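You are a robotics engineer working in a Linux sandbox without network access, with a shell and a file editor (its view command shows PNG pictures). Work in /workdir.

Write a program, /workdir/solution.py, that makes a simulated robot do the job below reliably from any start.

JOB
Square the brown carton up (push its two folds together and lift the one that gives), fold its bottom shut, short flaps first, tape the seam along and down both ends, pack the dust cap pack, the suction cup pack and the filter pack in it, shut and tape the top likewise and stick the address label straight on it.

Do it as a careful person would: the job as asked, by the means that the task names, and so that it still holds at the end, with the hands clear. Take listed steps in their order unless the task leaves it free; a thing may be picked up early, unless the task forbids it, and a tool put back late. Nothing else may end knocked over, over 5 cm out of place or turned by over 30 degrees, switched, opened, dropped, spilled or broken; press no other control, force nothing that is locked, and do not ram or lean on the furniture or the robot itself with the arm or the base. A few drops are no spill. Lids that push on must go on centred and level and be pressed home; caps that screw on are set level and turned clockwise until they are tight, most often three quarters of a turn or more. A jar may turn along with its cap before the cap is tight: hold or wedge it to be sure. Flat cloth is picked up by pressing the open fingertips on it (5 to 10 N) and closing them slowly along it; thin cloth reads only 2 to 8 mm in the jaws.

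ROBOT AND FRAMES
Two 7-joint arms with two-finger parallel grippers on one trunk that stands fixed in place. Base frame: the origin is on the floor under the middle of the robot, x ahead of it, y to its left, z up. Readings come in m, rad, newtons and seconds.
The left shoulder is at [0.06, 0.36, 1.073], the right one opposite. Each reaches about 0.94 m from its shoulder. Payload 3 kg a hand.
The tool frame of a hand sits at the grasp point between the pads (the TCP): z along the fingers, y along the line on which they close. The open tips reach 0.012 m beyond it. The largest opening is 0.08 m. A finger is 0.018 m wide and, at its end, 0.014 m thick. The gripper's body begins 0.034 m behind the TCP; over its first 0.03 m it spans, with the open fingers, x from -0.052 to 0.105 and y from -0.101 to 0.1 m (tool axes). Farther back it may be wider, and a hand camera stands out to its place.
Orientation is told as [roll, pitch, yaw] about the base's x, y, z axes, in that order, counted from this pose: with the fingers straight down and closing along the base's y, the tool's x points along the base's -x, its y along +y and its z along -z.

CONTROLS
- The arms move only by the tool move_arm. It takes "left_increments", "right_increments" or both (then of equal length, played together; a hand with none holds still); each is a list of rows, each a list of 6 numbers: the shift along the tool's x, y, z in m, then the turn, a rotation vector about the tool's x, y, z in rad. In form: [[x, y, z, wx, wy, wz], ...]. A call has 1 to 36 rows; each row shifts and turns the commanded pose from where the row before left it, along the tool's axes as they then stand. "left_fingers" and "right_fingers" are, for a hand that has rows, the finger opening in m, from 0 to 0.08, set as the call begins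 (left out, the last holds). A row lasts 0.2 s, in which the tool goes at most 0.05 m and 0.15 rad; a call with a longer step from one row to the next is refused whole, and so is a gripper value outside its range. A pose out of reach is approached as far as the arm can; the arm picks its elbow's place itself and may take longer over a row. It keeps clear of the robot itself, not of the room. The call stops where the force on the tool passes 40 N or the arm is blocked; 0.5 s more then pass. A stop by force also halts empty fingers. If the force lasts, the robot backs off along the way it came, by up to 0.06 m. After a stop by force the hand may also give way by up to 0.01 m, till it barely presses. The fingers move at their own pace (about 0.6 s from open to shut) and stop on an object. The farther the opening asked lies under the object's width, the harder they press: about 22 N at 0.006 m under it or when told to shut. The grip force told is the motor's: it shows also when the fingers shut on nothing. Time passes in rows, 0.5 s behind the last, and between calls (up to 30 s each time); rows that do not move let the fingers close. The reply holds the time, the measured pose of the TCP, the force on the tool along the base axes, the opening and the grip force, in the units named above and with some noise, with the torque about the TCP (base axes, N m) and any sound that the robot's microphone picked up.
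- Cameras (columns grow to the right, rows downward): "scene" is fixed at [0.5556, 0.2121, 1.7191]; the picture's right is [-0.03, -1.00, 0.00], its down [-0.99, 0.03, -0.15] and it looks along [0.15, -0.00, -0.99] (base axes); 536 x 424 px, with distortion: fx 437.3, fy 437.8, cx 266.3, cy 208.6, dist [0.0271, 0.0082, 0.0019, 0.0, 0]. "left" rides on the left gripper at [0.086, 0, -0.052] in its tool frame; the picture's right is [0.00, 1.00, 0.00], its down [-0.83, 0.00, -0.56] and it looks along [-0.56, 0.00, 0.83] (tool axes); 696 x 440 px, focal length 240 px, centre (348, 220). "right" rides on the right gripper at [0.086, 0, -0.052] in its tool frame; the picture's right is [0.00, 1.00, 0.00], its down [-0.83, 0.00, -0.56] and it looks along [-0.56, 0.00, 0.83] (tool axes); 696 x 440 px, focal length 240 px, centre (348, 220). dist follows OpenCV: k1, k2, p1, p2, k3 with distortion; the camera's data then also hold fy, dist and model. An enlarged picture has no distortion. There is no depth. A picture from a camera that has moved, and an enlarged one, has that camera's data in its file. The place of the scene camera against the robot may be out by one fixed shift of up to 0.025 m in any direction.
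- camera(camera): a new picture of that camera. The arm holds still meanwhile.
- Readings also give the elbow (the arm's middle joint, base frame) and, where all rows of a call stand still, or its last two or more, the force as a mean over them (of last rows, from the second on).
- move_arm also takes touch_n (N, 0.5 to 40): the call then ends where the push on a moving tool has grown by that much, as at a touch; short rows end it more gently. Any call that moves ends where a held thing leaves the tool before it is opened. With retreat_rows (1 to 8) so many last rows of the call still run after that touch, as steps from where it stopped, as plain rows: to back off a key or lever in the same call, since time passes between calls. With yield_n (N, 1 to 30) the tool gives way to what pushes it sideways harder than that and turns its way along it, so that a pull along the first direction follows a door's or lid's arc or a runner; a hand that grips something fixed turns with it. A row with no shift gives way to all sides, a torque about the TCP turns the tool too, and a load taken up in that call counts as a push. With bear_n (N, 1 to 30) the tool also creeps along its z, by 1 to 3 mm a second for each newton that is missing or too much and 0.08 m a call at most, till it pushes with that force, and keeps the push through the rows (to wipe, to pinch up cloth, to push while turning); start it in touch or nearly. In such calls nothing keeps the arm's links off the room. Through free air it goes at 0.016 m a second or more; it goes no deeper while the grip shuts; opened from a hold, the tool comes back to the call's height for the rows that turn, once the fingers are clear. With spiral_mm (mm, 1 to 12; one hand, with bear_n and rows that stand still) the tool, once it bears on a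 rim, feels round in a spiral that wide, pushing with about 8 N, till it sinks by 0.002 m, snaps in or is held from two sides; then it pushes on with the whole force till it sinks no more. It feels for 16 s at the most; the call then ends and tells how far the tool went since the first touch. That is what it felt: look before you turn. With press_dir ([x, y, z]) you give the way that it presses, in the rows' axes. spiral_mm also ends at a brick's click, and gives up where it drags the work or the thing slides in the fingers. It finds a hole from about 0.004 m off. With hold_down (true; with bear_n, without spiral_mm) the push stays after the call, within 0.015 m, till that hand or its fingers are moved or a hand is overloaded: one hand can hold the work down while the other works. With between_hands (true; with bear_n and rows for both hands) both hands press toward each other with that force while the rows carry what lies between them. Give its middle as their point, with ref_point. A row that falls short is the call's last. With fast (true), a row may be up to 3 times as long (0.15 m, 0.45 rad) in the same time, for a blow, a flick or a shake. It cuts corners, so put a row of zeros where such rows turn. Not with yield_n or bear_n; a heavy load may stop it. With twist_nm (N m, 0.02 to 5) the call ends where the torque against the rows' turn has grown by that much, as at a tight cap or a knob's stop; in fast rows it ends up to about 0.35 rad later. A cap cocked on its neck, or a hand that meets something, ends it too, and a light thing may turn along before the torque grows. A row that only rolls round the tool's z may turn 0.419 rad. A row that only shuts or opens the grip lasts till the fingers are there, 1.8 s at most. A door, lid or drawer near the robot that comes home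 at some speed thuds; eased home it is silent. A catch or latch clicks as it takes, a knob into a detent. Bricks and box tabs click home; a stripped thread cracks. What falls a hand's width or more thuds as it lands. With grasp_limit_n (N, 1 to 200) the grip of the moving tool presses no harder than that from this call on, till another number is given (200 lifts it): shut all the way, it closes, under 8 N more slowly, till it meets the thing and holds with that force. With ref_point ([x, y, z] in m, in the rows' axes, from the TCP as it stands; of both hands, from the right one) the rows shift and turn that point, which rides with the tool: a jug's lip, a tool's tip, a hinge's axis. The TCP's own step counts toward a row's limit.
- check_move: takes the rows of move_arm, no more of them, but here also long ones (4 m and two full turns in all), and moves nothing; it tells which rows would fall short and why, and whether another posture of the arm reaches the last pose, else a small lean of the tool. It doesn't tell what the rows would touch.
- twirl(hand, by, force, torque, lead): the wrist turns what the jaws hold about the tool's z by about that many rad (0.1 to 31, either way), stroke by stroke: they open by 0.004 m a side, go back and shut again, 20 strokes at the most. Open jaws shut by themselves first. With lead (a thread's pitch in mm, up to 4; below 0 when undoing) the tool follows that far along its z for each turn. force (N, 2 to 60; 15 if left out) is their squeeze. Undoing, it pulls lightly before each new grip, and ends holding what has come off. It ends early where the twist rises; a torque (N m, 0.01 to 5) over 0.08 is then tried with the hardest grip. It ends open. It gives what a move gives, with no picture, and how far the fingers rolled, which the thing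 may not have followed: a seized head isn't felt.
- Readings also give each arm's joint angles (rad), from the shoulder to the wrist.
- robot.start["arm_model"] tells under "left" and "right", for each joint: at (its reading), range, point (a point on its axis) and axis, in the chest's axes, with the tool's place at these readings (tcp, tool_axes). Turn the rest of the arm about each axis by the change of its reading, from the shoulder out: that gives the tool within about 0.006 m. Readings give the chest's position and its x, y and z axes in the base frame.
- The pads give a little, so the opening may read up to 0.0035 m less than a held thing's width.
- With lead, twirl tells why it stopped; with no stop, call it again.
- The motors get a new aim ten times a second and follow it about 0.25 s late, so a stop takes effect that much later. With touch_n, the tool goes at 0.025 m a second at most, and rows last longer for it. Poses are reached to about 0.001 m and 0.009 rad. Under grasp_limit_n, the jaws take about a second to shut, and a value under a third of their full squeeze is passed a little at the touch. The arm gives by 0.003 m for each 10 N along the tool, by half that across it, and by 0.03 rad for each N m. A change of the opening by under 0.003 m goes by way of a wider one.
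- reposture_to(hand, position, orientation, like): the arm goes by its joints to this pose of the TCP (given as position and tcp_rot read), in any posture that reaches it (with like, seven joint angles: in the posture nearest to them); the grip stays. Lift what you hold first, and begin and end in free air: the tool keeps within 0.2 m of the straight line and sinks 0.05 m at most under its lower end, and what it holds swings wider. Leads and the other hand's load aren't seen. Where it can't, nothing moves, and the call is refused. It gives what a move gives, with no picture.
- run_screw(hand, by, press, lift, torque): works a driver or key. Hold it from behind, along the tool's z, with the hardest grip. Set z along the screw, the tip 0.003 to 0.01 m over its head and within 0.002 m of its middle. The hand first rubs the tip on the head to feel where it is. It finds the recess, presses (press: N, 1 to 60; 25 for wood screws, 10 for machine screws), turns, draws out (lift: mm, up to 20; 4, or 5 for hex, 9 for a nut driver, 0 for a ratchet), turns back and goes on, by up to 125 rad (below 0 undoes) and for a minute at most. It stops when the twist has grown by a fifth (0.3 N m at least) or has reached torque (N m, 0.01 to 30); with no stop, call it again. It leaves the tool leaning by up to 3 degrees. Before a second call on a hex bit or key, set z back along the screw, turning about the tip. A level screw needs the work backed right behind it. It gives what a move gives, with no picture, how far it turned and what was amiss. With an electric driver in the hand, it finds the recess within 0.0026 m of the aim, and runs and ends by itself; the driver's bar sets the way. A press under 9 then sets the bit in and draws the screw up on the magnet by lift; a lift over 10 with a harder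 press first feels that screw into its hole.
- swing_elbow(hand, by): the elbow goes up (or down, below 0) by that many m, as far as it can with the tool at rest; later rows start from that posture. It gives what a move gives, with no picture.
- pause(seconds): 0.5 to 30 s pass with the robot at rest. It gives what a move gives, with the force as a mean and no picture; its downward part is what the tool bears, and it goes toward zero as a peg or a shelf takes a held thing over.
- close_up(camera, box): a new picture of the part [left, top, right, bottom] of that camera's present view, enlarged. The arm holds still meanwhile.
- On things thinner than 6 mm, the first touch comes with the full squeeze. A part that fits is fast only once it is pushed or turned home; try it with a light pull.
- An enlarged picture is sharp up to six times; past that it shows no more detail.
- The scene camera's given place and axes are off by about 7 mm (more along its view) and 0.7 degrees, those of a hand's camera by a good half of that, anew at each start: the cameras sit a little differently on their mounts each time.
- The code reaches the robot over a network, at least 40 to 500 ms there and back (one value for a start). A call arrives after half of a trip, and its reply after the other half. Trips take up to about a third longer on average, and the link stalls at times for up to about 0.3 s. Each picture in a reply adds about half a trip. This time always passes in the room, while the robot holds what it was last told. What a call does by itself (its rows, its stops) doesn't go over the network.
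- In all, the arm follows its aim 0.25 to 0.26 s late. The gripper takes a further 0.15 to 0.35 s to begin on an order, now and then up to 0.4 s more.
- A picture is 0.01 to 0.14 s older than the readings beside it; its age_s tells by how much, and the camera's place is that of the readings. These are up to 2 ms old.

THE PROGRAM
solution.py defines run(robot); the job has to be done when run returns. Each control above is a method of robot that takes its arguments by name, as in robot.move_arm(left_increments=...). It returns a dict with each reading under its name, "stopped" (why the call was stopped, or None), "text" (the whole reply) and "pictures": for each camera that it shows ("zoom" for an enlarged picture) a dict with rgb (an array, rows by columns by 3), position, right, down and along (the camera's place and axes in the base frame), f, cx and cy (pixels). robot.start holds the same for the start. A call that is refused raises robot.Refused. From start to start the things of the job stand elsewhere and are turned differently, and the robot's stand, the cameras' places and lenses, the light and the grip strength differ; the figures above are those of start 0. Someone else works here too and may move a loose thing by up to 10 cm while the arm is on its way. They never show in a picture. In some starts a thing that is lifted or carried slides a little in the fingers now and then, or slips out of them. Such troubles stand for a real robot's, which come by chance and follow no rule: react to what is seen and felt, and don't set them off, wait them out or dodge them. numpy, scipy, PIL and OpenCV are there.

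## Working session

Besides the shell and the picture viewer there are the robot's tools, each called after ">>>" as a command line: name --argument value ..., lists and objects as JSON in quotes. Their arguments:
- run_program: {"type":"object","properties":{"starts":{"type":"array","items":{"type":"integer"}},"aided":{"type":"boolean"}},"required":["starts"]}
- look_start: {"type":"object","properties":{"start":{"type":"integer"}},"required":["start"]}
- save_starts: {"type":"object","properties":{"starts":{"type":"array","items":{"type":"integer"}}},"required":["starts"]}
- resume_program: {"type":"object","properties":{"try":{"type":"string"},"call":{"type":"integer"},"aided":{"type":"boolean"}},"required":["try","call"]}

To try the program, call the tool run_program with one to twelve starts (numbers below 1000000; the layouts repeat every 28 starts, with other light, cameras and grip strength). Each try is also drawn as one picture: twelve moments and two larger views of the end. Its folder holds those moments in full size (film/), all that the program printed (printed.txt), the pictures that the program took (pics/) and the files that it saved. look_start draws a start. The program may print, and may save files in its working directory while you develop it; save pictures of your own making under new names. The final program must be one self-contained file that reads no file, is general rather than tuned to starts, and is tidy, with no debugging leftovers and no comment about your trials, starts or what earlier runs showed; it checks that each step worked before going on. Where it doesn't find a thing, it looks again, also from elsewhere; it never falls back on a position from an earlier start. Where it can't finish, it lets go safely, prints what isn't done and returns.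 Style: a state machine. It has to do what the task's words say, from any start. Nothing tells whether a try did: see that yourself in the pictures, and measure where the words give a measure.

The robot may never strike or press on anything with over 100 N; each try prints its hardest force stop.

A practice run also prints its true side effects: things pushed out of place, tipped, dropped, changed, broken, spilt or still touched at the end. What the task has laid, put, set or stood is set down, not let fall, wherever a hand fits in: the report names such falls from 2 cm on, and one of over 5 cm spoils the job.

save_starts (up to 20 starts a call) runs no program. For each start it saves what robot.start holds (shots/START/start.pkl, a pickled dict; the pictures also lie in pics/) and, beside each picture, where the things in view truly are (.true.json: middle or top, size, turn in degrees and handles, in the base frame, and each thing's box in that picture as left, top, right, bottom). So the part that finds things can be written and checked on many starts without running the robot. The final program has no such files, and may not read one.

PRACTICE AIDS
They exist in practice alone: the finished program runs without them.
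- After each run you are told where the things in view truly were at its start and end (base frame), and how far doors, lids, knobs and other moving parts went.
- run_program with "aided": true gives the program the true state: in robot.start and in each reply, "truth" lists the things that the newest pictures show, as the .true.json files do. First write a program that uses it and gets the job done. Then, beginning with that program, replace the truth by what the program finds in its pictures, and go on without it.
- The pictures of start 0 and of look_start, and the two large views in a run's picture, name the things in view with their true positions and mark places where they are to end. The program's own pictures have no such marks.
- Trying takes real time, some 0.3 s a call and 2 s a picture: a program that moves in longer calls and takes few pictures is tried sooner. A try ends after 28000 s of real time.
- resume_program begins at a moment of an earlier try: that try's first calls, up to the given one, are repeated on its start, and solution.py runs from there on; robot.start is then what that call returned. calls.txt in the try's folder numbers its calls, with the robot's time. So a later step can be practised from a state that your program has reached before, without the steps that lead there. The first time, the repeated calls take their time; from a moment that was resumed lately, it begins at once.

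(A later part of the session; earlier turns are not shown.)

>>> run_program --starts '[100,101,102,103,104,105,106,107,108,109,110,111]'

```text
start 100: the program ran to its end; ended at 838 s after 342 calls; force stops 0; side effects: cups pack is still touched; picture: runs/094_start100/film.png
truly, at the start (base frame, m): dust cap pack middle [0.708, -0.02, 0.76], turned -30.0 degrees; brown carton inside top [0.742, 0.341, 0.818], turned -128.0 degrees; suction cup pack middle [0.85, -0.109, 0.758], turned 35.0 degrees; filter pack middle [0.634, -0.13, 0.756], turned 29.0 degrees; address label middle [0.851, 0.021, 0.815], turned -89.0 degrees; brown carton back bottom flap middle [0.615, 0.249, 0.751], turned to 0.0 degrees (shut 90.0, open 0.0); brown carton right bottom flap middle [0.597, 0.219, 0.744], turned to -0.0 degrees (shut 90.0, open 0.0); brown carton front bottom flap middle [0.707, 0.368, 0.742], turned to 0.0 degrees (shut 90.0, open 0.0); brown carton left bottom flap middle [0.731, 0.394, 0.748], turned to 0.0 degrees (shut 90.0, open 0.0); brown carton back wall middle [0.684, 0.197, 0.751], turned to 178.0 degrees (shut 90.0, open 0.0); brown carton right wall middle [0.662, 0.169, 0.744], turned to 2.0 degrees (shut 90.0, open 0.0); brown carton left wall middle [0.797, 0.343, 0.748], turned to 2.0 degrees (shut 90.0, open 0.0); brown carton right top flap middle [0.728, 0.119, 0.744], turned to -0.0 degrees (shut 90.0, open 0.0); brown carton back top flap middle [0.752, 0.144, 0.751], turned to 0.0 degrees (shut 90.0, open 0.0)
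truly, at the end (base frame, m): brown carton middle [0.578, 0.261, 0.79], turned 30.0 degrees; dust cap pack middle [0.677, 0.227, 0.767], turned 127.0 degrees; suction cup pack middle [0.65, -0.032, 0.98], turned 1.0 degrees; filter pack middle [0.634, -0.13, 0.756], turned 29.0 degrees; address label middle [0.851, 0.021, 0.815], turned -89.0 degrees; brown carton back top flap middle [0.661, 0.131, 0.876], turned to -0.1 degrees (shut 90.0, open 0.0); brown carton left top flap middle [0.523, 0.139, 0.872], turned to 0.1 degrees (shut 90.0, open 0.0); brown carton back wall middle [0.661, 0.131, 0.79], turned to 92.2 degrees (shut 90.0, open 0.0); brown carton left wall middle [0.523, 0.139, 0.79], turned to 87.8 degrees (shut 90.0, open 0.0); brown carton right top flap middle [0.715, 0.253, 0.872], turned to 0.2 degrees (shut 90.0, open 0.0); brown carton back bottom flap middle [0.641, 0.164, 0.742], turned to 89.9 degrees (shut 90.0, open 0.0); label feeder middle [0.877, 0.022, 0.777], turned -89.0 degrees; brown carton left bottom flap middle [0.555, 0.16, 0.746], turned to 89.7 degrees (shut 90.0, open 0.0); brown carton front top flap middle [0.564, 0.285, 0.864], turned to -46.4 degrees (shut 90.0, open 0.0); brown carton right wall middle [0.716, 0.253, 0.79], turned to 87.8 degrees (shut 90.0, open 0.0); brown carton right bottom flap middle [0.683, 0.232, 0.746], turned to 89.7 degrees (shut 90.0, open 0.0)
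truly, parts that move: brown carton back bottom flap turns from 90 (shut) to 0 (open) degrees: 0 at the start, 0 to 90.3 on the way, 89.9 at the end; brown carton right bottom flap turns from 90 (shut) to 0 (open) degrees: -0 at the start, -0 to 124.1 on the way, 89.7 at the end; brown carton front bottom flap turns from 90 (shut) to 0 (open) degrees: 0 at the start, 0 to 90.3 on the way, 90 at the end; brown carton left bottom flap turns from 90 (shut) to 0 (open) degrees: 0 at the start, 0 to 112.7 on the way, 89.7 at the end; brown carton back wall turns from 90 (shut) to 0 (open) degrees: 178 at the start, 49.9 to 178 on the way, 92.2 at the end; brown carton right wall turns from 90 (shut) to 0 (open) degrees: 2 at the start, 2 to 130.2 on the way, 87.8 at the end; brown carton left wall turns from 90 (shut) to 0 (open) degrees: 2 at the start, 2 to 130.2 on the way, 87.8 at the end; brown carton right top flap turns from 90 (shut) to 0 (open) degrees: -0 at the start, -0 to 0.2 on the way, 0.2 at the end
pack: a pose was out of reach
recovering: a pose was out of reach
recovering: a pose was out of reach
recovering: a pose was out of reach
Not done: pack the three packs, shut and tape the top, stick the label on

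start 101: the program ran to its end; ended at 1247 s after 552 calls; force stops 0; side effects: none; picture: runs/094_start101/film.png
truly, at the start (base frame, m): dust cap pack middle [0.608, -0.052, 0.76], turned -105.0 degrees; brown carton inside top [0.584, 0.424, 0.818], turned -84.0 degrees; suction cup pack middle [0.682, 0.111, 0.758], turned 93.0 degrees; filter pack middle [0.699, -0.192, 0.756], turned 141.0 degrees; address label middle [0.851, -0.009, 0.815], turned -65.0 degrees; brown carton left bottom flap middle [0.54, 0.454, 0.748], turned to 0.0 degrees (shut 90.0, open 0.0); brown carton front bottom flap middle [0.54, 0.419, 0.742], turned to 0.0 degrees (shut 90.0, open 0.0); brown carton back bottom flap middle [0.557, 0.27, 0.751], turned to 0.0 degrees (shut 90.0, open 0.0); label feeder middle [0.875, 0.002, 0.777], turned -65.0 degrees; brown carton left wall middle [0.622, 0.463, 0.748], turned to 2.0 degrees (shut 90.0, open 0.0); brown carton right bottom flap middle [0.565, 0.236, 0.744], turned to -0.0 degrees (shut 90.0, open 0.0); brown carton right wall middle [0.647, 0.244, 0.744], turned to 2.0 degrees (shut 90.0, open 0.0); brown carton back wall middle [0.643, 0.28, 0.751], turned to 178.0 degrees (shut 90.0, open 0.0); brown carton right top flap middle [0.728, 0.254, 0.744], turned to -0.0 degrees (shut 90.0, open 0.0); brown carton left top flap middle [0.704, 0.473, 0.748], turned to 0.0 degrees (shut 90.0, open 0.0); brown carton front top flap middle [0.712, 0.438, 0.742], turned to 0.0 degrees (shut 90.0, open 0.0)
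truly, at the end (base frame, m): brown carton middle [0.586, 0.261, 0.79], turned 32.0 degrees; address label middle [0.639, 0.169, 0.84], turned -57.0 degrees; red tape gun middle [0.722, 0.639, 0.769], turned -1.0 degrees; brown carton front top flap middle [0.606, 0.229, 0.838], turned to 90.2 degrees (shut 90.0, open 0.0)
truly, parts that move: brown carton left bottom flap turns from 90 (shut) to 0 (open) degrees: 0 at the start, 0 to 113.9 on the way, 89.7 at the end; brown carton front bottom flap turns from 90 (shut) to 0 (open) degrees: 0 at the start, 0 to 90.3 on the way, 90 at the end; brown carton back bottom flap turns from 90 (shut) to 0 (open) degrees: 0 at the start, 0 to 90.3 on the way, 90 at the end; brown carton left wall turns from 90 (shut) to 0 (open) degrees: 2 at the start, 2 to 131.8 on the way, 87.5 at the end; brown carton right bottom flap turns from 90 (shut) to 0 (open) degrees: -0 at the start, -0 to 122.9 on the way, 89.7 at the end; brown carton right wall turns from 90 (shut) to 0 (open) degrees: 2 at the start, 2 to 93.3 on the way, 87.5 at the end; brown carton back wall turns from 90 (shut) to 0 (open) degrees: 178 at the start, 48.2 to 178 on the way, 92.5 at the end; brown carton right top flap turns from 90 (shut) to 0 (open) degrees: -0 at the start, -0 to 116.2 on the way, 90 at the end
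clear_packs: stopped in row 7 (left hand): the held thing left the tool; the commanded pose is now the measured one
fetch_gun: stopped in row 2 (left hand): the held thing left the tool; the commanded pose is now the measured one

start 102: the program ran to its end; ended at 1552 s after 589 calls; force stops 0; side effects: none; picture: runs/094_start102/film.png
truly, at the start (base frame, m): dust cap pack middle [0.575, 0.001, 0.76], turned 89.0 degrees; brown carton inside top [0.678, 0.38, 0.818], turned -90.0 degrees; suction cup pack middle [0.767, 0.038, 0.758], turned 76.0 degrees; filter pack middle [0.789, -0.132, 0.756], turned -27.0 degrees; address label middle [0.855, -0.005, 0.815], turned -90.0 degrees; brown carton left bottom flap middle [0.638, 0.415, 0.748], turned to 0.0 degrees (shut 90.0, open 0.0); brown carton front bottom flap middle [0.634, 0.38, 0.742], turned to 0.0 degrees (shut 90.0, open 0.0); brown carton left wall middle [0.72, 0.415, 0.748], turned to 2.0 degrees (shut 90.0, open 0.0); brown carton back bottom flap middle [0.634, 0.23, 0.751], turned to 0.0 degrees (shut 90.0, open 0.0); brown carton right bottom flap middle [0.638, 0.195, 0.744], turned to -0.0 degrees (shut 90.0, open 0.0); brown carton back wall middle [0.72, 0.23, 0.751], turned to 178.0 degrees (shut 90.0, open 0.0); brown carton left top flap middle [0.803, 0.415, 0.748], turned to 0.0 degrees (shut 90.0, open 0.0); brown carton front top flap middle [0.806, 0.38, 0.742], turned to 0.0 degrees (shut 90.0, open 0.0); red tape gun middle [0.734, 0.621, 0.769], turned -10.0 degrees; brown carton right wall middle [0.72, 0.194, 0.744], turned to 2.0 degrees (shut 90.0, open 0.0); brown carton back top flap middle [0.806, 0.23, 0.751], turned to 0.0 degrees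 (shut 90.0, open 0.0)
truly, at the end (base frame, m): brown carton middle [0.588, 0.262, 0.79], turned 31.0 degrees; address label middle [0.631, 0.166, 0.84], turned -61.0 degrees; red tape gun middle [0.732, 0.62, 0.769], turned -10.0 degrees; brown carton front top flap middle [0.607, 0.23, 0.838], turned to 90.2 degrees (shut 90.0, open 0.0)
truly, parts that move: brown carton left bottom flap turns from 90 (shut) to 0 (open) degrees: 0 at the start, 0 to 121.4 on the way, 89.7 at the end; brown carton front bottom flap turns from 90 (shut) to 0 (open) degrees: 0 at the start, -1.5 to 90.3 on the way, 90 at the end; brown carton left wall turns from 90 (shut) to 0 (open) degrees: 2 at the start, 2 to 134.2 on the way, 90.4 at the end; brown carton back bottom flap turns from 90 (shut) to 0 (open) degrees: 0 at the start, -1.5 to 90.3 on the way, 90 at the end; brown carton right bottom flap turns from 90 (shut) to 0 (open) degrees: -0 at the start, -0 to 118.6 on the way, 89.7 at the end; brown carton back wall turns from 90 (shut) to 0 (open) degrees: 178 at the start, 45.8 to 178 on the way, 89.6 at the end; brown carton left top flap turns from 90 (shut) to 0 (open) degrees: 0 at the start, 0 to 115 on the way, 90 at the end; brown carton front top flap turns from 90 (shut) to 0 (open) degrees: 0 at the start, -81.6 to 90.3 on the way, 90.2 at the end

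start 103: the program ran to its end; ended at 1341 s after 471 calls; force stops 0; side effects: none; picture: runs/094_start103/film.png
truly, at the start (base frame, m): brown carton middle [0.745, 0.331, 0.742], turned -100.0 degrees; dust cap pack middle [0.658, -0.007, 0.76], turned -98.0 degrees; brown carton inside top [0.703, 0.338, 0.818], turned -100.0 degrees; suction cup pack middle [0.623, -0.124, 0.758], turned -103.0 degrees; filter pack middle [0.76, -0.028, 0.756], turned -103.0 degrees; address label middle [0.885, -0.027, 0.815], turned -97.0 degrees; brown carton back bottom flap middle [0.634, 0.198, 0.751], turned to 0.0 degrees (shut 90.0, open 0.0); brown carton front bottom flap middle [0.66, 0.346, 0.742], turned to 0.0 degrees (shut 90.0, open 0.0); brown carton right bottom flap middle [0.631, 0.163, 0.744], turned to -0.0 degrees (shut 90.0, open 0.0); brown carton left bottom flap middle [0.67, 0.38, 0.748], turned to 0.0 degrees (shut 90.0, open 0.0); label feeder middle [0.911, -0.03, 0.777], turned -97.0 degrees; brown carton right wall middle [0.712, 0.148, 0.744], turned to 2.0 degrees (shut 90.0, open 0.0); brown carton back wall middle [0.719, 0.183, 0.751], turned to 178.0 degrees (shut 90.0, open 0.0); brown carton right top flap middle [0.794, 0.134, 0.744], turned to -0.0 degrees (shut 90.0, open 0.0); brown carton left wall middle [0.751, 0.365, 0.748], turned to 2.0 degrees (shut 90.0, open 0.0); brown carton back top flap middle [0.804, 0.168, 0.751], turned to 0.0 degrees (shut 90.0, open 0.0)
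truly, at the end (base frame, m): brown carton middle [0.587, 0.262, 0.79], turned 31.0 degrees; address label middle [0.634, 0.167, 0.84], turned -58.0 degrees; red tape gun middle [0.744, 0.648, 0.769], turned -22.0 degrees; brown carton front top flap middle [0.606, 0.229, 0.838], turned to 90.1 degrees (shut 90.0, open 0.0)
truly, parts that move: brown carton back bottom flap turns from 90 (shut) to 0 (open) degrees: 0 at the start, 0 to 90.3 on the way, 90 at the end; brown carton front bottom flap turns from 90 (shut) to 0 (open) degrees: 0 at the start, 0 to 90.3 on the way, 90 at the end; brown carton right bottom flap turns from 90 (shut) to 0 (open) degrees: -0 at the start, -0 to 125.9 on the way, 89.7 at the end; brown carton left bottom flap turns from 90 (shut) to 0 (open) degrees: 0 at the start, 0 to 113.8 on the way, 89.7 at the end; brown carton right wall turns from 90 (shut) to 0 (open) degrees: 2 at the start, 2 to 134.1 on the way, 88.7 at the end; brown carton back wall turns from 90 (shut) to 0 (open) degrees: 178 at the start, 45.9 to 178 on the way, 91.3 at the end; brown carton right top flap turns from 90 (shut) to 0 (open) degrees: -0 at the start, -0 to 113.8 on the way, 89.9 at the end; brown carton left wall turns from 90 (shut) to 0 (open) degrees: 2 at the start, 2 to 134.1 on the way, 88.7 at the end

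start 104: the program ran to its end; ended at 1207 s after 482 calls; force stops 0; side effects: none; picture: runs/094_start104/film.png
truly, at the start (base frame, m): dust cap pack middle [0.563, 0.02, 0.76], turned -89.0 degrees; brown carton inside top [0.715, 0.388, 0.818], turned -103.0 degrees; suction cup pack middle [0.667, -0.102, 0.758], turned 172.0 degrees; filter pack middle [0.668, -0.006, 0.756], turned 79.0 degrees; address label middle [0.841, -0.067, 0.815], turned -100.0 degrees; label feeder middle [0.866, -0.071, 0.777], turned -100.0 degrees; brown carton back bottom flap middle [0.639, 0.251, 0.751], turned to 0.0 degrees (shut 90.0, open 0.0); brown carton right wall middle [0.715, 0.198, 0.744], turned to 2.0 degrees (shut 90.0, open 0.0); brown carton right top flap middle [0.795, 0.18, 0.744], turned to -0.0 degrees (shut 90.0, open 0.0); brown carton right bottom flap middle [0.635, 0.216, 0.744], turned to -0.0 degrees (shut 90.0, open 0.0); brown carton front bottom flap middle [0.672, 0.397, 0.742], turned to 0.0 degrees (shut 90.0, open 0.0); brown carton left bottom flap middle [0.683, 0.431, 0.748], turned to 0.0 degrees (shut 90.0, open 0.0); brown carton back wall middle [0.723, 0.232, 0.751], turned to 178.0 degrees (shut 90.0, open 0.0); brown carton back top flap middle [0.807, 0.213, 0.751], turned to 0.0 degrees (shut 90.0, open 0.0)
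truly, at the end (base frame, m): brown carton middle [0.589, 0.264, 0.79], turned 31.0 degrees; address label middle [0.638, 0.173, 0.84], turned -58.0 degrees; red tape gun middle [0.722, 0.615, 0.769], turned -2.0 degrees; brown carton front top flap middle [0.608, 0.231, 0.838], turned to 90.2 degrees (shut 90.0, open 0.0)
truly, parts that move: brown carton back bottom flap turns from 90 (shut) to 0 (open) degrees: 0 at the start, 0 to 90.3 on the way, 90 at the end; brown carton right wall turns from 90 (shut) to 0 (open) degrees: 2 at the start, 2 to 131.4 on the way, 87.6 at the end; brown carton right top flap turns from 90 (shut) to 0 (open) degrees: -0 at the start, -0 to 122.1 on the way, 90 at the end; brown carton right bottom flap turns from 90 (shut) to 0 (open) degrees: -0 at the start, -0 to 128.6 on the way, 89.7 at the end; brown carton front bottom flap turns from 90 (shut) to 0 (open) degrees: 0 at the start, 0 to 90.3 on the way, 90 at the end; brown carton left bottom flap turns from 90 (shut) to 0 (open) degrees: 0 at the start, 0 to 114.7 on the way, 89.7 at the end; brown carton back wall turns from 90 (shut) to 0 (open) degrees: 178 at the start, 48.6 to 178 on the way, 92.4 at the end; brown carton back top flap turns from 90 (shut) to 0 (open) degrees: 0 at the start, -1.7 to 90.3 on the way, 90.3 at the end

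start 105: the program ran to its end; ended at 835 s after 379 calls; force stops 1, the hardest at 40 N; side effects: filter pack is still touched; picture: runs/094_start105/film.png
truly, at the start (base frame, m): brown carton middle [0.725, 0.407, 0.742], turned -102.0 degrees; dust cap pack middle [0.724, -0.059, 0.76], turned 5.0 degrees; brown carton inside top [0.684, 0.416, 0.818], turned -102.0 degrees; suction cup pack middle [0.74, 0.038, 0.758], turned -111.0 degrees; filter pack middle [0.652, -0.18, 0.756], turned 15.0 degrees; address label middle [0.878, -0.017, 0.815], turned -74.0 degrees; brown carton back bottom flap middle [0.609, 0.279, 0.751], turned to 0.0 degrees (shut 90.0, open 0.0); brown carton right bottom flap middle [0.605, 0.244, 0.744], turned to -0.0 degrees (shut 90.0, open 0.0); brown carton front bottom flap middle [0.641, 0.425, 0.742], turned to 0.0 degrees (shut 90.0, open 0.0); brown carton back wall middle [0.693, 0.26, 0.751], turned to 178.0 degrees (shut 90.0, open 0.0); brown carton left bottom flap middle [0.652, 0.459, 0.748], turned to 0.0 degrees (shut 90.0, open 0.0); brown carton left wall middle [0.733, 0.441, 0.748], turned to 2.0 degrees (shut 90.0, open 0.0); brown carton back top flap middle [0.778, 0.242, 0.751], turned to 0.0 degrees (shut 90.0, open 0.0); brown carton right top flap middle [0.767, 0.209, 0.744], turned to -0.0 degrees (shut 90.0, open 0.0)
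truly, at the end (base frame, m): brown carton middle [0.583, 0.261, 0.79], turned 31.0 degrees; dust cap pack middle [0.69, 0.23, 0.767], turned -58.0 degrees; brown carton inside top [0.623, 0.195, 0.748], turned 31.0 degrees; suction cup pack middle [0.622, 0.203, 0.762], turned 122.0 degrees; filter pack middle [0.652, -0.029, 0.969], turned 2.0 degrees; address label middle [0.878, -0.017, 0.815], turned -74.0 degrees; brown carton back top flap middle [0.668, 0.133, 0.876], turned to 0.2 degrees (shut 90.0, open 0.0); brown carton left top flap middle [0.53, 0.139, 0.872], turned to 0.5 degrees (shut 90.0, open 0.0); brown carton back wall middle [0.668, 0.133, 0.79], turned to 92.3 degrees (shut 90.0, open 0.0); brown carton left wall middle [0.53, 0.139, 0.79], turned to 87.7 degrees (shut 90.0, open 0.0); brown carton back bottom flap middle [0.648, 0.165, 0.742], turned to 89.9 degrees (shut 90.0, open 0.0); brown carton right top flap middle [0.721, 0.255, 0.872], turned to 0.1 degrees (shut 90.0, open 0.0); brown carton left bottom flap middle [0.562, 0.16, 0.745], turned to 89.7 degrees (shut 90.0, open 0.0); label feeder middle [0.903, -0.009, 0.777], turned -74.0 degrees; brown carton front top flap middle [0.569, 0.285, 0.865], turned to -46.0 degrees (shut 90.0, open 0.0); brown carton right wall middle [0.721, 0.255, 0.79], turned to 87.7 degrees (shut 90.0, open 0.0)
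truly, parts that move: brown carton back bottom flap turns from 90 (shut) to 0 (open) degrees: 0 at the start, 0 to 90.3 on the way, 89.9 at the end; brown carton right bottom flap turns from 90 (shut) to 0 (open) degrees: -0 at the start, -0 to 123.9 on the way, 89.7 at the end; brown carton front bottom flap turns from 90 (shut) to 0 (open) degrees: 0 at the start, 0 to 90.3 on the way, 90 at the end; brown carton back wall turns from 90 (shut) to 0 (open) degrees: 178 at the start, 49.1 to 178 on the way, 92.3 at the end; brown carton left bottom flap turns from 90 (shut) to 0 (open) degrees: 0 at the start, 0 to 114.2 on the way, 89.7 at the end; brown carton left wall turns from 90 (shut) to 0 (open) degrees: 2 at the start, 2 to 130.9 on the way, 87.7 at the end; brown carton back top flap turns from 90 (shut) to 0 (open) degrees: 0 at the start, -1.5 to 4.6 on the way, 0.2 at the end; brown carton right top flap turns from 90 (shut) to 0 (open) degrees: -0 at the start, -0 to 0.1 on the way, 0.1 at the end
pack: a pose was out of reach
recovering: a pose was out of reach
recovering: a pose was out of reach
recovering: a pose was out of reach
Not done: pack the three packs, shut and tape the top, stick the label on

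start 106: the program ran to its end; ended at 1341 s after 485 calls; force stops 0; side effects: none; picture: runs/094_start106/film.png
truly, at the start (base frame, m): dust cap pack middle [0.687, 0.014, 0.76], turned 7.0 degrees; brown carton inside top [0.674, 0.36, 0.818], turned -79.0 degrees; suction cup pack middle [0.856, -0.144, 0.758], turned 124.0 degrees; filter pack middle [0.723, -0.097, 0.756], turned 99.0 degrees; address label middle [0.843, -0.011, 0.815], turned -70.0 degrees; brown carton left bottom flap middle [0.628, 0.387, 0.748], turned to 0.0 degrees (shut 90.0, open 0.0); brown carton front bottom flap middle [0.631, 0.352, 0.742], turned to 0.0 degrees (shut 90.0, open 0.0); brown carton left wall middle [0.709, 0.403, 0.748], turned to 2.0 degrees (shut 90.0, open 0.0); brown carton back bottom flap middle [0.66, 0.205, 0.751], turned to 0.0 degrees (shut 90.0, open 0.0); brown carton back wall middle [0.745, 0.222, 0.751], turned to 178.0 degrees (shut 90.0, open 0.0); brown carton left top flap middle [0.789, 0.419, 0.748], turned to 0.0 degrees (shut 90.0, open 0.0); brown carton right wall middle [0.752, 0.187, 0.744], turned to 2.0 degrees (shut 90.0, open 0.0); brown carton front top flap middle [0.8, 0.386, 0.742], turned to 0.0 degrees (shut 90.0, open 0.0); brown carton back top flap middle [0.83, 0.239, 0.751], turned to 0.0 degrees (shut 90.0, open 0.0); brown carton right top flap middle [0.833, 0.203, 0.744], turned to -0.0 degrees (shut 90.0, open 0.0); red tape gun middle [0.792, 0.618, 0.769], turned -1.0 degrees
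truly, at the end (base frame, m): brown carton middle [0.584, 0.264, 0.79], turned 31.0 degrees; address label middle [0.629, 0.168, 0.84], turned -59.0 degrees; brown carton front top flap middle [0.603, 0.232, 0.838], turned to 90.2 degrees (shut 90.0, open 0.0); red tape gun middle [0.79, 0.615, 0.769], turned -2.0 degrees; brown carton right top flap middle [0.689, 0.237, 0.834], turned to 89.9 degrees (shut 90.0, open 0.0)
truly, parts that move: brown carton left bottom flap turns from 90 (shut) to 0 (open) degrees: 0 at the start, 0 to 123 on the way, 89.7 at the end; brown carton front bottom flap turns from 90 (shut) to 0 (open) degrees: 0 at the start, -1.5 to 90.3 on the way, 90 at the end; brown carton left wall turns from 90 (shut) to 0 (open) degrees: 2 at the start, 2 to 134.9 on the way, 88.1 at the end; brown carton back bottom flap turns from 90 (shut) to 0 (open) degrees: 0 at the start, -1.5 to 90.3 on the way, 90 at the end; brown carton back wall turns from 90 (shut) to 0 (open) degrees: 178 at the start, 45.1 to 178 on the way, 91.9 at the end; brown carton left top flap turns from 90 (shut) to 0 (open) degrees: 0 at the start, 0 to 121.7 on the way, 89.9 at the end; brown carton right wall turns from 90 (shut) to 0 (open) degrees: 2 at the start, 2 to 134.9 on the way, 88.1 at the end; brown carton front top flap turns from 90 (shut) to 0 (open) degrees: 0 at the start, -81.4 to 90.3 on the way, 90.2 at the end

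start 107: the program ran to its end; ended at 391 s after 177 calls; force stops 0; side effects: spares carton back bottom is still touched; spares carton front bottom is still touched; tape gun is still touched; picture: runs/094_start107/film.png
truly, at the start (base frame, m): dust cap pack middle [0.655, -0.074, 0.76], turned 82.0 degrees; brown carton inside top [0.622, 0.31, 0.818], turned -94.0 degrees; suction cup pack middle [0.864, -0.116, 0.758], turned -101.0 degrees; filter pack middle [0.785, -0.115, 0.756], turned 81.0 degrees; address label middle [0.818, 0.03, 0.815], turned -105.0 degrees; brown carton left bottom flap middle [0.584, 0.348, 0.748], turned to 0.0 degrees (shut 90.0, open 0.0); brown carton front bottom flap middle [0.578, 0.313, 0.742], turned to 0.0 degrees (shut 90.0, open 0.0); brown carton left wall middle [0.666, 0.343, 0.748], turned to 2.0 degrees (shut 90.0, open 0.0); brown carton back bottom flap middle [0.569, 0.164, 0.751], turned to 0.0 degrees (shut 90.0, open 0.0); brown carton left top flap middle [0.748, 0.338, 0.748], turned to 0.0 degrees (shut 90.0, open 0.0); brown carton right bottom flap middle [0.57, 0.128, 0.744], turned to -0.0 degrees (shut 90.0, open 0.0); brown carton back wall middle [0.655, 0.158, 0.751], turned to 178.0 degrees (shut 90.0, open 0.0); brown carton front top flap middle [0.75, 0.303, 0.742], turned to 0.0 degrees (shut 90.0, open 0.0); label feeder middle [0.843, 0.023, 0.777], turned -105.0 degrees; brown carton right wall middle [0.653, 0.123, 0.744], turned to 2.0 degrees (shut 90.0, open 0.0); brown carton back top flap middle [0.741, 0.153, 0.751], turned to 0.0 degrees (shut 90.0, open 0.0)
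truly, at the end (base frame, m): brown carton middle [0.589, 0.266, 0.864], turned -147.0 degrees; dust cap pack middle [0.579, -0.076, 0.76], turned 180.0 degrees; brown carton inside top [0.63, 0.201, 0.906], turned -147.0 degrees; suction cup pack middle [0.864, -0.116, 0.758], turned -101.0 degrees; address label middle [0.818, 0.03, 0.815], turned -105.0 degrees; brown carton left bottom flap middle [0.689, 0.24, 0.908], turned to 90.0 degrees (shut 90.0, open 0.0); brown carton back bottom flap middle [0.645, 0.165, 0.912], turned to 90.3 degrees (shut 90.0, open 0.0); brown carton front bottom flap middle [0.609, 0.234, 0.912], turned to 90.3 degrees (shut 90.0, open 0.0); red tape gun middle [0.42, 0.061, 1.064], turned -18.0 degrees; brown carton left wall middle [0.722, 0.26, 0.864], turned to 87.4 degrees (shut 90.0, open 0.0); brown carton back wall middle [0.666, 0.133, 0.864], turned to 92.6 degrees (shut 90.0, open 0.0); brown carton right bottom flap middle [0.566, 0.158, 0.908], turned to 90.0 degrees (shut 90.0, open 0.0); brown carton right wall middle [0.533, 0.139, 0.864], turned to 87.4 degrees (shut 90.0, open 0.0); brown carton front top flap middle [0.59, 0.263, 0.778], turned to 4.9 degrees (shut 90.0, open 0.0); brown carton right top flap middle [0.533, 0.139, 0.781], turned to 0.1 degrees (shut 90.0, open 0.0); label feeder middle [0.843, 0.023, 0.777], turned -105.0 degrees
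truly, parts that move: brown carton left bottom flap turns from 90 (shut) to 0 (open) degrees: 0 at the start, 0 to 115.2 on the way, 90 at the end; brown carton front bottom flap turns from 90 (shut) to 0 (open) degrees: 0 at the start, 0 to 90.3 on the way, 90.3 at the end; brown carton left wall turns from 90 (shut) to 0 (open) degrees: 2 at the start, 2 to 131.1 on the way, 87.4 at the end; brown carton back bottom flap turns from 90 (shut) to 0 (open) degrees: 0 at the start, 0 to 90.3 on the way, 90.3 at the end; brown carton left top flap turns from 90 (shut) to 0 (open) degrees: 0 at the start, 0 to 0 on the way, 0 at the end; brown carton right bottom flap turns from 90 (shut) to 0 (open) degrees: -0 at the start, -0 to 126.5 on the way, 90 at the end; brown carton back wall turns from 90 (shut) to 0 (open) degrees: 178 at the start, 49 to 178 on the way, 92.6 at the end; brown carton front top flap turns from 90 (shut) to 0 (open) degrees: 0 at the start, 0 to 6.5 on the way, 4.9 at the end
clear_packs: something is in the way of the fingers
tape: a pose was out of reach
recovering: a pose was out of reach
recovering: a pose was out of reach
recovering: a pose was out of reach
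Not done: shut and tape the bottom, pack the three packs, shut and tape the top, stick the label on

start 108: the program ran to its end; ended at 1286 s after 530 calls; force stops 0; side effects: none; picture: runs/094_start108/film.png
truly, at the start (base frame, m): dust cap pack middle [0.681, 0.041, 0.76], turned 30.0 degrees; brown carton inside top [0.747, 0.379, 0.818], turned -118.0 degrees; suction cup pack middle [0.643, -0.1, 0.758], turned 102.0 degrees; filter pack middle [0.823, -0.105, 0.756], turned -16.0 degrees; address label middle [0.853, 0.015, 0.815], turned -86.0 degrees; brown carton back bottom flap middle [0.638, 0.266, 0.751], turned to 0.0 degrees (shut 90.0, open 0.0); brown carton front bottom flap middle [0.708, 0.399, 0.742], turned to 0.0 degrees (shut 90.0, open 0.0); brown carton right bottom flap middle [0.625, 0.234, 0.744], turned to -0.0 degrees (shut 90.0, open 0.0); brown carton left bottom flap middle [0.727, 0.428, 0.748], turned to 0.0 degrees (shut 90.0, open 0.0); brown carton back wall middle [0.714, 0.226, 0.751], turned to 178.0 degrees (shut 90.0, open 0.0); brown carton right wall middle [0.698, 0.195, 0.744], turned to 2.0 degrees (shut 90.0, open 0.0); brown carton left wall middle [0.8, 0.39, 0.748], turned to 2.0 degrees (shut 90.0, open 0.0); red tape gun middle [0.721, 0.633, 0.769], turned -2.0 degrees; label feeder middle [0.879, 0.017, 0.777], turned -86.0 degrees; brown carton back top flap middle [0.791, 0.186, 0.751], turned to 0.0 degrees (shut 90.0, open 0.0); brown carton right top flap middle [0.771, 0.157, 0.744], turned to -0.0 degrees (shut 90.0, open 0.0)
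truly, at the end (base frame, m): brown carton middle [0.585, 0.263, 0.79], turned 32.0 degrees; address label middle [0.633, 0.166, 0.84], turned -57.0 degrees; red tape gun middle [0.72, 0.633, 0.769], turned -3.0 degrees; brown carton front top flap middle [0.605, 0.23, 0.838], turned to 90.2 degrees (shut 90.0, open 0.0)
truly, parts that move: brown carton back bottom flap turns from 90 (shut) to 0 (open) degrees: 0 at the start, 0 to 90.3 on the way, 90 at the end; brown carton front bottom flap turns from 90 (shut) to 0 (open) degrees: 0 at the start, 0 to 90.3 on the way, 90 at the end; brown carton right bottom flap turns from 90 (shut) to 0 (open) degrees: -0 at the start, -0 to 120 on the way, 89.7 at the end; brown carton left bottom flap turns from 90 (shut) to 0 (open) degrees: 0 at the start, 0 to 120.4 on the way, 89.7 at the end; brown carton back wall turns from 90 (shut) to 0 (open) degrees: 178 at the start, 45 to 178 on the way, 92.3 at the end; brown carton right wall turns from 90 (shut) to 0 (open) degrees: 2 at the start, 2 to 135 on the way, 87.7 at the end; brown carton left wall turns from 90 (shut) to 0 (open) degrees: 2 at the start, 2 to 135 on the way, 87.7 at the end; brown carton back top flap turns from 90 (shut) to 0 (open) degrees: 0 at the start, -2.5 to 90.3 on the way, 90.3 at the end
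fetch_gun: stopped in row 1 (left hand): the held thing left the tool; the commanded pose is now the measured one

start 109: the program ran to its end; ended at 1249 s after 518 calls; force stops 1, the hardest at 40 N; side effects: none; picture: runs/094_start109/film.png
truly, at the start (base frame, m): brown carton middle [0.713, 0.404, 0.742], turned -94.0 degrees; dust cap pack middle [0.584, -0.121, 0.76], turned 152.0 degrees; brown carton inside top [0.671, 0.407, 0.818], turned -94.0 degrees; suction cup pack middle [0.893, 0.115, 0.758], turned 15.0 degrees; filter pack middle [0.757, -0.038, 0.756], turned 171.0 degrees; address label middle [0.855, -0.005, 0.815], turned -90.0 degrees; brown carton back bottom flap middle [0.617, 0.261, 0.751], turned to 0.0 degrees (shut 90.0, open 0.0); brown carton front bottom flap middle [0.627, 0.41, 0.742], turned to 0.0 degrees (shut 90.0, open 0.0); brown carton left bottom flap middle [0.633, 0.445, 0.748], turned to 0.0 degrees (shut 90.0, open 0.0); brown carton back wall middle [0.703, 0.255, 0.751], turned to 178.0 degrees (shut 90.0, open 0.0); brown carton right wall middle [0.701, 0.22, 0.744], turned to 2.0 degrees (shut 90.0, open 0.0); brown carton left wall middle [0.715, 0.439, 0.748], turned to 2.0 degrees (shut 90.0, open 0.0); brown carton back top flap middle [0.789, 0.249, 0.751], turned to 0.0 degrees (shut 90.0, open 0.0)
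truly, at the end (base frame, m): brown carton middle [0.584, 0.262, 0.79], turned 32.0 degrees; address label middle [0.632, 0.171, 0.84], turned -60.0 degrees; red tape gun middle [0.734, 0.62, 0.769], turned -11.0 degrees; brown carton front top flap middle [0.604, 0.23, 0.838], turned to 90.2 degrees (shut 90.0, open 0.0)
truly, parts that move: brown carton back bottom flap turns from 90 (shut) to 0 (open) degrees: 0 at the start, 0 to 90.3 on the way, 90 at the end; brown carton front bottom flap turns from 90 (shut) to 0 (open) degrees: 0 at the start, 0 to 90.3 on the way, 90 at the end; brown carton left bottom flap turns from 90 (shut) to 0 (open) degrees: 0 at the start, 0 to 116.1 on the way, 89.7 at the end; brown carton back wall turns from 90 (shut) to 0 (open) degrees: 178 at the start, 47.5 to 178 on the way, 92.4 at the end; brown carton right wall turns from 90 (shut) to 0 (open) degrees: 2 at the start, 2 to 91.5 on the way, 87.6 at the end; brown carton left wall turns from 90 (shut) to 0 (open) degrees: 2 at the start, 2 to 132.5 on the way, 87.6 at the end; brown carton back top flap turns from 90 (shut) to 0 (open) degrees: 0 at the start, -1.6 to 90.3 on the way, 90.3 at the end; brown carton left top flap turns from 90 (shut) to 0 (open) degrees: 0 at the start, 0 to 124.4 on the way, 90 at the end
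pack: something is in the way of the fingers
pack: stopped in row 5 (left hand): the held thing left the tool; the commanded pose is now the measured one

start 110: the program ran to its end; ended at 1103 s after 471 calls; force stops 0; side effects: none; picture: runs/094_start110/film.png
truly, at the start (base frame, m): dust cap pack middle [0.691, -0.008, 0.76], turned 43.0 degrees; brown carton inside top [0.678, 0.38, 0.818], turned -90.0 degrees; suction cup pack middle [0.641, -0.182, 0.758], turned -102.0 degrees; filter pack middle [0.773, -0.157, 0.756], turned -164.0 degrees; address label middle [0.855, -0.005, 0.815], turned -90.0 degrees; brown carton front bottom flap middle [0.634, 0.38, 0.742], turned to 0.0 degrees (shut 90.0, open 0.0); brown carton left bottom flap middle [0.638, 0.415, 0.748], turned to 0.0 degrees (shut 90.0, open 0.0); brown carton back bottom flap middle [0.634, 0.23, 0.751], turned to 0.0 degrees (shut 90.0, open 0.0); brown carton right bottom flap middle [0.638, 0.195, 0.744], turned to -0.0 degrees (shut 90.0, open 0.0); brown carton left wall middle [0.72, 0.415, 0.748], turned to 2.0 degrees (shut 90.0, open 0.0); brown carton back wall middle [0.72, 0.23, 0.751], turned to 178.0 degrees (shut 90.0, open 0.0); brown carton right wall middle [0.72, 0.194, 0.744], turned to 2.0 degrees (shut 90.0, open 0.0); brown carton left top flap middle [0.803, 0.415, 0.748], turned to 0.0 degrees (shut 90.0, open 0.0); brown carton front top flap middle [0.806, 0.38, 0.742], turned to 0.0 degrees (shut 90.0, open 0.0); label feeder middle [0.881, -0.005, 0.777], turned -90.0 degrees; brown carton back top flap middle [0.806, 0.23, 0.751], turned to 0.0 degrees (shut 90.0, open 0.0)
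truly, at the end (base frame, m): brown carton middle [0.579, 0.263, 0.79], turned 32.0 degrees; address label middle [0.628, 0.166, 0.84], turned -60.0 degrees; red tape gun middle [0.731, 0.619, 0.769], turned -11.0 degrees; brown carton front top flap middle [0.599, 0.231, 0.838], turned to 90.2 degrees (shut 90.0, open 0.0)
truly, parts that move: brown carton front bottom flap turns from 90 (shut) to 0 (open) degrees: 0 at the start, 0 to 90.3 on the way, 90 at the end; brown carton left bottom flap turns from 90 (shut) to 0 (open) degrees: 0 at the start, 0 to 116.9 on the way, 89.7 at the end; brown carton back bottom flap turns from 90 (shut) to 0 (open) degrees: 0 at the start, 0 to 90.3 on the way, 90 at the end; brown carton right bottom flap turns from 90 (shut) to 0 (open) degrees: -0 at the start, -0 to 128.7 on the way, 89.7 at the end; brown carton left wall turns from 90 (shut) to 0 (open) degrees: 2 at the start, 2 to 132.1 on the way, 87.7 at the end; brown carton back wall turns from 90 (shut) to 0 (open) degrees: 178 at the start, 48 to 178 on the way, 92.3 at the end; brown carton right wall turns from 90 (shut) to 0 (open) degrees: 2 at the start, 2 to 132.1 on the way, 87.7 at the end; brown carton left top flap turns from 90 (shut) to 0 (open) degrees: 0 at the start, 0 to 116.9 on the way, 89.9 at the end

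start 111: the program ran to its end; ended at 1269 s after 505 calls; force stops 0; side effects: none; picture: runs/094_start111/film.png
truly, at the start (base frame, m): dust cap pack middle [0.64, 0.021, 0.76], turned -87.0 degrees; brown carton inside top [0.708, 0.34, 0.818], turned -89.0 degrees; suction cup pack middle [0.743, -0.003, 0.758], turned -118.0 degrees; filter pack middle [0.799, -0.136, 0.756], turned -11.0 degrees; address label middle [0.894, -0.007, 0.815], turned -97.0 degrees; brown carton left bottom flap middle [0.667, 0.374, 0.748], turned to 0.0 degrees (shut 90.0, open 0.0); brown carton front bottom flap middle [0.663, 0.339, 0.742], turned to 0.0 degrees (shut 90.0, open 0.0); brown carton back bottom flap middle [0.666, 0.189, 0.751], turned to 0.0 degrees (shut 90.0, open 0.0); brown carton left wall middle [0.749, 0.376, 0.748], turned to 2.0 degrees (shut 90.0, open 0.0); brown carton right bottom flap middle [0.671, 0.154, 0.744], turned to -0.0 degrees (shut 90.0, open 0.0); brown carton back wall middle [0.753, 0.191, 0.751], turned to 178.0 degrees (shut 90.0, open 0.0); brown carton right wall middle [0.753, 0.156, 0.744], turned to 2.0 degrees (shut 90.0, open 0.0); brown carton left top flap middle [0.831, 0.378, 0.748], turned to 0.0 degrees (shut 90.0, open 0.0); brown carton front top flap middle [0.836, 0.343, 0.742], turned to 0.0 degrees (shut 90.0, open 0.0); brown carton back top flap middle [0.839, 0.193, 0.751], turned to 0.0 degrees (shut 90.0, open 0.0)
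truly, at the end (base frame, m): brown carton middle [0.591, 0.262, 0.79], turned 32.0 degrees; address label middle [0.64, 0.164, 0.84], turned -58.0 degrees; brown carton front top flap middle [0.611, 0.23, 0.838], turned to 90.2 degrees (shut 90.0, open 0.0); red tape gun middle [0.771, 0.654, 0.769], turned 2.0 degrees
truly, parts that move: brown carton left bottom flap turns from 90 (shut) to 0 (open) degrees: 0 at the start, 0 to 125.7 on the way, 89.7 at the end; brown carton front bottom flap turns from 90 (shut) to 0 (open) degrees: 0 at the start, 0 to 90.3 on the way, 90 at the end; brown carton back bottom flap turns from 90 (shut) to 0 (open) degrees: 0 at the start, 0 to 90.3 on the way, 90 at the end; brown carton left wall turns from 90 (shut) to 0 (open) degrees: 2 at the start, 2 to 135 on the way, 89.7 at the end; brown carton right bottom flap turns from 90 (shut) to 0 (open) degrees: -0 at the start, -0 to 117 on the way, 89.7 at the end; brown carton back wall turns from 90 (shut) to 0 (open) degrees: 178 at the start, 45 to 178 on the way, 90.3 at the end; brown carton right wall turns from 90 (shut) to 0 (open) degrees: 2 at the start, 2 to 135 on the way, 89.7 at the end; brown carton left top flap turns from 90 (shut) to 0 (open) degrees: 0 at the start, 0 to 120 on the way, 90 at the end
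clear_packs: stopped in row 16 (left hand): the held thing left the tool; the commanded pose is now the measured one
```

```bash
cd /workdir; ls runs/094_start100 runs/094_start100/pics | head -30; tail -32 runs/094_start100/calls.txt | cut -c1-330
```

```text
runs/094_start100:
calls.txt
film
film.png
pics
printed.txt
solution.py

runs/094_start100/pics:
000_left.json
000_left.png
000_right.json
000_right.png
000_scene.json
000_scene.png
002_left.json
002_left.png
003_right.json
003_right.png
005_left.json
005_left.png
008_right.json
008_right.png
010_left.json
010_left.png
011_right.json
011_right.png
014_left.json
014_left.png
015_right.json
311 783.7 s move_arm
312 785.5 s move_arm
313 790.3 s move_arm
314 793.6 s move_arm
315 795.6 s move_arm
316 797.0 s move_arm
317 802.7 s move_arm
318 803.0 s camera
319 803.4 s camera
320 808.4 s move_arm
321 812.1 s move_arm
322 812.4 s camera
323 814.1 s move_arm
324 816.9 s move_arm
325 819.3 s move_arm
326 821.1 s move_arm
327 822.6 s move_arm
328 823.6 s move_arm
329 824.7 s move_arm
330 825.8 s move_arm
331 826.8 s move_arm
332 827.8 s move_arm
333 828.8 s move_arm
334 829.8 s move_arm
335 830.7 s move_arm
336 831.7 s move_arm
337 832.7 s move_arm
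338 833.8 s move_arm
339 834.8 s move_arm
340 835.8 s move_arm
341 836.9 s move_arm
342 837.9 s move_arm
```

```bash
cd /workdir; cat src/d0_packs.py
```

```text
# ---------------------------------------------------------------- handling the packs

def pose_cost(hand, pose, opening, obstacles):
    """Zero for a pose with room and reach to spare; None if the hand cannot take it."""
    reach = min(reach_left(hand, pose), reach_left(hand, (pose[0] + 0.05 * Z, pose[1])))
    if reach < 0.005:
        return None
    points = hand_points(pose, opening)
    room = min([points[:, 2].min() - TABLE] + [block.distance(points) for block in obstacles])
    return None if room < 0.005 else 150 * max(0, 0.013 - room) + 30 * max(0, 0.02 - reach)


def ranked(choices, cost_of):
    """The choices whose cost is not None, cheapest first."""
    rated = [(cost_of(choice), choice) for choice in choices]
    return [choice for cost, choice in sorted((r for r in rated if r[0] is not None), key=lambda r: r[0])]


class Grasp:
    """A grasp of a pack across its width, from above: pitched about the closing line, rolled about the pack's length."""

    def __init__(self, hand, flip, pitch=0, roll=0, slide=0.0):
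        self.hand, self.flip, self.pitch, self.roll, self.slide = hand, flip, pitch, roll, slide
        self.effort = abs(pitch) / 30 + abs(roll) / 15 + abs(slide) / 0.04

    def opening(self, pack):
        return min(0.08, pack.size[1] + 0.018 + 0.0005 * abs(self.roll))

    def holding(self, pack):
        """The tool's pose once the pack, at this place, lies true between the pads."""
        yaw, depth = pack.yaw + self.flip, 0.002 + 0.0003 * abs(self.roll) + 0.0001 * abs(self.pitch)
        p = pack.at(up=pack.size[2] / 2 - depth) - self.slide * heading(yaw)
        return p, rot(heading(yaw + 90), self.pitch) @ down(yaw)

    def aimed(self, pack):
        p, R = self.holding(pack)
        return p, rot(pack.along, self.roll) @ R

    def cost(self, pack, obstacles, setting_down=False):
        cost = pose_cost(self.hand, self.holding(pack) if setting_down else self.aimed(pack), self.opening(pack), obstacles)
        return None if cost is None else cost + self.effort


PLAIN_GRASPS = [Grasp(hand, flip) for hand in HANDS for flip in (0, 180)]
ALL_GRASPS = [Grasp(hand, flip, pitch, roll, slide) for hand in HANDS for flip in (0, 180)
              for pitch in (0, -12, 12, -24, 24) for roll in (0, -10, 10) for slide in (0, -0.02, 0.02)]

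# Where each pack goes in the carton: the grasp's slide, the hand's place along the carton, and its roll toward the far end.
PLACES = {'dust cap pack': (0.015, 0.043, 36), 'suction cup pack': (0.0, -0.002, 0), 'filter pack': (0.0, -0.002, 0)}


def shapes(name):
    """The pack's size when it lies flat, on its side and on its end."""
    length, width, height = PACKS[name]
    return (length, width, height), (length, height, width), (width, height, length)


class Packing(Sticking):

    def __init__(self, robot):
        super().__init__(robot)
        self.packs, self.packed, self.carried = {}, {}, None
        self.flat = self.carton = self.gun = self.label = None

    def spot_pack(self, name, views, area, sizes):
        """The pack in these views and how clearly it shows; the gun and the standing carton have like colours."""
        views = [view.near(view.open > 0, 0) for view in views]
        for view in views:
            for block in [self.gun] + ([self.carton.hull] if self.carton else []):
                view.hide(corners(block))
        pack, contrast, density = pack_in(views, name, area, sizes)
        return pack, min(contrast, 2 * density)

    def search_pack(self, name, sizes, seen=()):
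        area = (self.table.near - 0.02, self.table.right - 0.05, self.table.near + 0.42, self.table.left)
        return self.search(name, lambda views: self.spot_pack(name, views, area, sizes), 0.17, seen=seen)

    def find_pack(self, name, hand, pose):
        """Looks for the pack with that hand, which ends at this pose."""
        def come():
            self.withdraw(*[other for other in HANDS if other != hand])
            self.travel({hand: pose}, fingers=0.08)

        come()
        before = self.packs[name]
        area = np.r_[before.middle[:2] - 0.13, before.middle[:2] + 0.13].clip(self.table.right - 0.05)
        pack, clearness = self.spot_pack(name, [self.view(hand)], area, [before.size])
        if clearness < 0.27:
            pack = self.search_pack(name, shapes(name))
            come()
        return Block(pack.middle, wrap(pack.yaw, before.yaw, 180), pack.size)

    def fixtures(self):
        return [self.label, Block(self.label.at(0.026), self.label.yaw, FEEDER), self.gun]

    def obstacles(self, but=None):
        others = [pack for name, pack in self.packs.items() if name != but]
        return others + self.fixtures() + [self.carton.hull if self.carton else self.flat]

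    def in_the_way(self, pack):
        """Whether the pack lies where the carton and the hands will work, or out of reach behind that."""
        zones = [Block(self.spot + vec(0.02, 0.16, 0), 0, (0.3, 0.77, 0.04)), Block(self.spot + vec(0.3, 0.26, 0), 0, (0.3, 0.6, 0.04))]
        return min(zone.gap_to(pack) for zone in zones) < 0.003

    def free(self, pack, obstacles, room):
        outline = pack.outline()
        return (outline[:, 0].min() > self.table.near - 0.003 and self.table.right - 0.003 < outline[:, 1].min()
                and outline[:, 1].max() < self.table.left and min(block.gap_to(pack) for block in obstacles) > room)

    def packing_grasp(self, name, pack):
        grasps = [Grasp('left', flip, slide=PLACES[name][0]) for flip in (0, 180)]
        return next(iter(ranked(grasps, lambda grasp: grasp.cost(pack, self.obstacles(name)))), None)

    def plan_move(self, name, parking):
        """A grasp of the pack and a place to set it down: out of the way if parking, else fit for the packing grasp."""
        pack, obstacles = self.packs[name], self.obstacles(name)
        grasps = ranked(ALL_GRASPS, lambda grasp: grasp.cost(pack, obstacles))[:20]

        def slot_cost(slot):
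            if not self.free(slot, obstacles, 0.025) or parking and self.in_the_way(slot):
                return None
            grasp = self.packing_grasp(name, slot)
            if grasp is None:
                return 3 + slot.middle[0] if parking else None
            return grasp.cost(slot, obstacles) + slot.middle[0] + 0.5 * np.linalg.norm(slot.middle - self.spot)

        rows = np.r_[self.table.right + np.arange(0.025, 0.2, 0.015), self.spot[1] + np.arange(0.58, 0.75, 0.04)]
        slots = ranked([Block((x, y), yaw, pack.size) for x in self.table.near + np.arange(0.05, 0.32, 0.02) for y in rows
                        for yaw in (0, 90, 180, 270)] if grasps else [], slot_cost)
        options = []
        for grasp in grasps:
            for slot in slots:
                cost = grasp.cost(slot, obstacles, True)
                if cost is not None and cost < grasp.effort + 0.3:
                    options.append((grasp.cost(pack, obstacles) + slot_cost(slot), grasp, slot))
                    break
        return min(options, key=lambda option: option[0])[1:] if options else None

    def plan_slide(self, name):
        """A fingertip pose on the pack, and a short slide after which the pack is easy to grasp."""
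        pack, obstacles = self.packs[name], self.obstacles(name)

        def fingertip(hand, yaw, lean):
            return hand, placed(pack.at(up=pack.size[2] / 2 + 0.0002 * abs(lean)), TIP, rot(heading(yaw + 90), lean) @ down(yaw))

        def touch_cost(touch, shift=0 * Z):
            hand, (p, R) = touch
            cost = pose_cost(hand, (p + shift, R), 0.01, obstacles)
            return None if cost is None else cost + 1 + R[2, 2]

        touches = ranked([fingertip(hand, yaw, lean) for hand in HANDS for yaw in range(0, 360, 20) for lean in range(-40, 41, 10)],
                         touch_cost)
        room = min(0.005, min(block.gap_to(pack) for block in obstacles) - 0.001)
        for length in (0.03, 0.05, 0.08, 0.11, 0.15):
            for angle in sorted(range(0, 360, 15), key=cos):
                shift = length * heading(angle)
                way = [Block(pack.middle + share * shift, pack.yaw, pack.size) for share in sweep(0, 1, 0.01 / length)]
                if all(self.free(place, obstacles, room) for place in way) and any(
                        (grasp.cost(way[-1], obstacles) or 0) < 0.1 and grasp.cost(way[-1], obstacles) is not None for grasp in PLAIN_GRASPS):
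                    for touch in touches:
                        if None not in (touch_cost(touch, shift / 2), touch_cost(touch, shift)):
                            return *touch, shift
        return None

    def hover(self, name, hand, pose):
        """Looks at the pack from above the pose; tells whether it still lies where it was seen before."""
        before = self.packs[name]
        pack = self.packs[name] = self.find_pack(name, hand, (pose[0] + 0.14 * Z, pose[1]))
        return apart(pack, before) < 0.008 and abs(pack.yaw - before.yaw) < 8 and (pack.size == before.size).all()

    def lift(self, name, grasp):
        pack, hand = self.packs[name], grasp.hand
        p, R = grasp.aimed(pack)
        self.go(hand, (p + 0.045 * Z, R), fingers=grasp.opening(pack))
        self.carried = name, grasp
        require(not self.go(hand, (p, R), step=0.005, touch_n=8), 'something is in the way of the fingers')
        self.grip(hand, 0.0, 6)
        self.shift(hand, 0.07 * Z, step=0.015)
        require(self.holds_pack(), f'the {name} is not in the hand')

    def holds_pack(self):
        name, grasp = self.carried
        return abs(self.gap(grasp.hand) - self.packs[name].size[1]) < 0.008 and self.reply[grasp.hand + '_grip_force'] > 8

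    def set_down(self, place):
        (name, grasp), height = self.carried, ABOVE_ALL if self.carton else TABLE + 0.17
        hand, (p, R) = grasp.hand, grasp.holding(place)
        self.go(hand, self.over_table(hand, *self.pose(hand), height), self.over_table(hand, p, R, height),
                (p + 0.07 * Z, R), (p + 0.02 * Z, R))
        self.go(hand, (p - 0.008 * Z, R), step=0.002, touch_n=3)
        require(self.holds_pack(), f'the {name} is not in the hand')
        self.grip(hand, min(0.08, self.gap(hand) + 0.016), 4)
        self.packs[name], self.carried = place, None
        self.shift(hand, 0.05 * Z, step=0.02)

    def move_pack(self, name, parking):
        """Sets the pack down in a better place; tells whether there was a way to try."""
        plan = self.plan_move(name, parking)
        if plan and self.hover(name, plan[0].hand, plan[0].aimed(self.packs[name])):
            self.lift(name, plan[0])
            self.set_down(plan[1])
        return bool(plan)

    def slide_pack(self, name):
        """Draws the pack out of a tight place with a fingertip; tells whether there was a way to try."""
        plan, before = self.plan_slide(name), self.packs[name]
        if plan and self.hover(name, *plan[:2]):
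            hand, (p, R), shift = plan
            pack = self.packs[name]
            self.go(hand, (p + pack.middle - before.middle + 0.015 * Z, R), fingers=0.01)
            self.shift(hand, -0.025 * Z, step=0.002, touch_n=2)
            self.shift(hand, 0 * Z, hold=3, bear_n=5, press=-Z)
            self.shift(hand, shift, step=0.006, bear_n=5, press=-Z)
            self.shift(hand, 0.04 * Z, step=0.01)
            self.packs[name] = Block(pack.middle + shift, pack.yaw, pack.size)
        return bool(plan)

    def improve(self, names, parking):
        """One step toward a better place for one of these packs; failing that, a neighbour makes way.

        Tells whether there was a step to try."""
        neighbours = [other for other in self.packs if other not in names
                      and any(self.packs[other].gap_to(self.packs[name]) < 0.08 for name in names)]
        return any(any(self.move_pack(name, parking) for name in group) or any(map(self.slide_pack, group))
                   for group in (names, neighbours))
```

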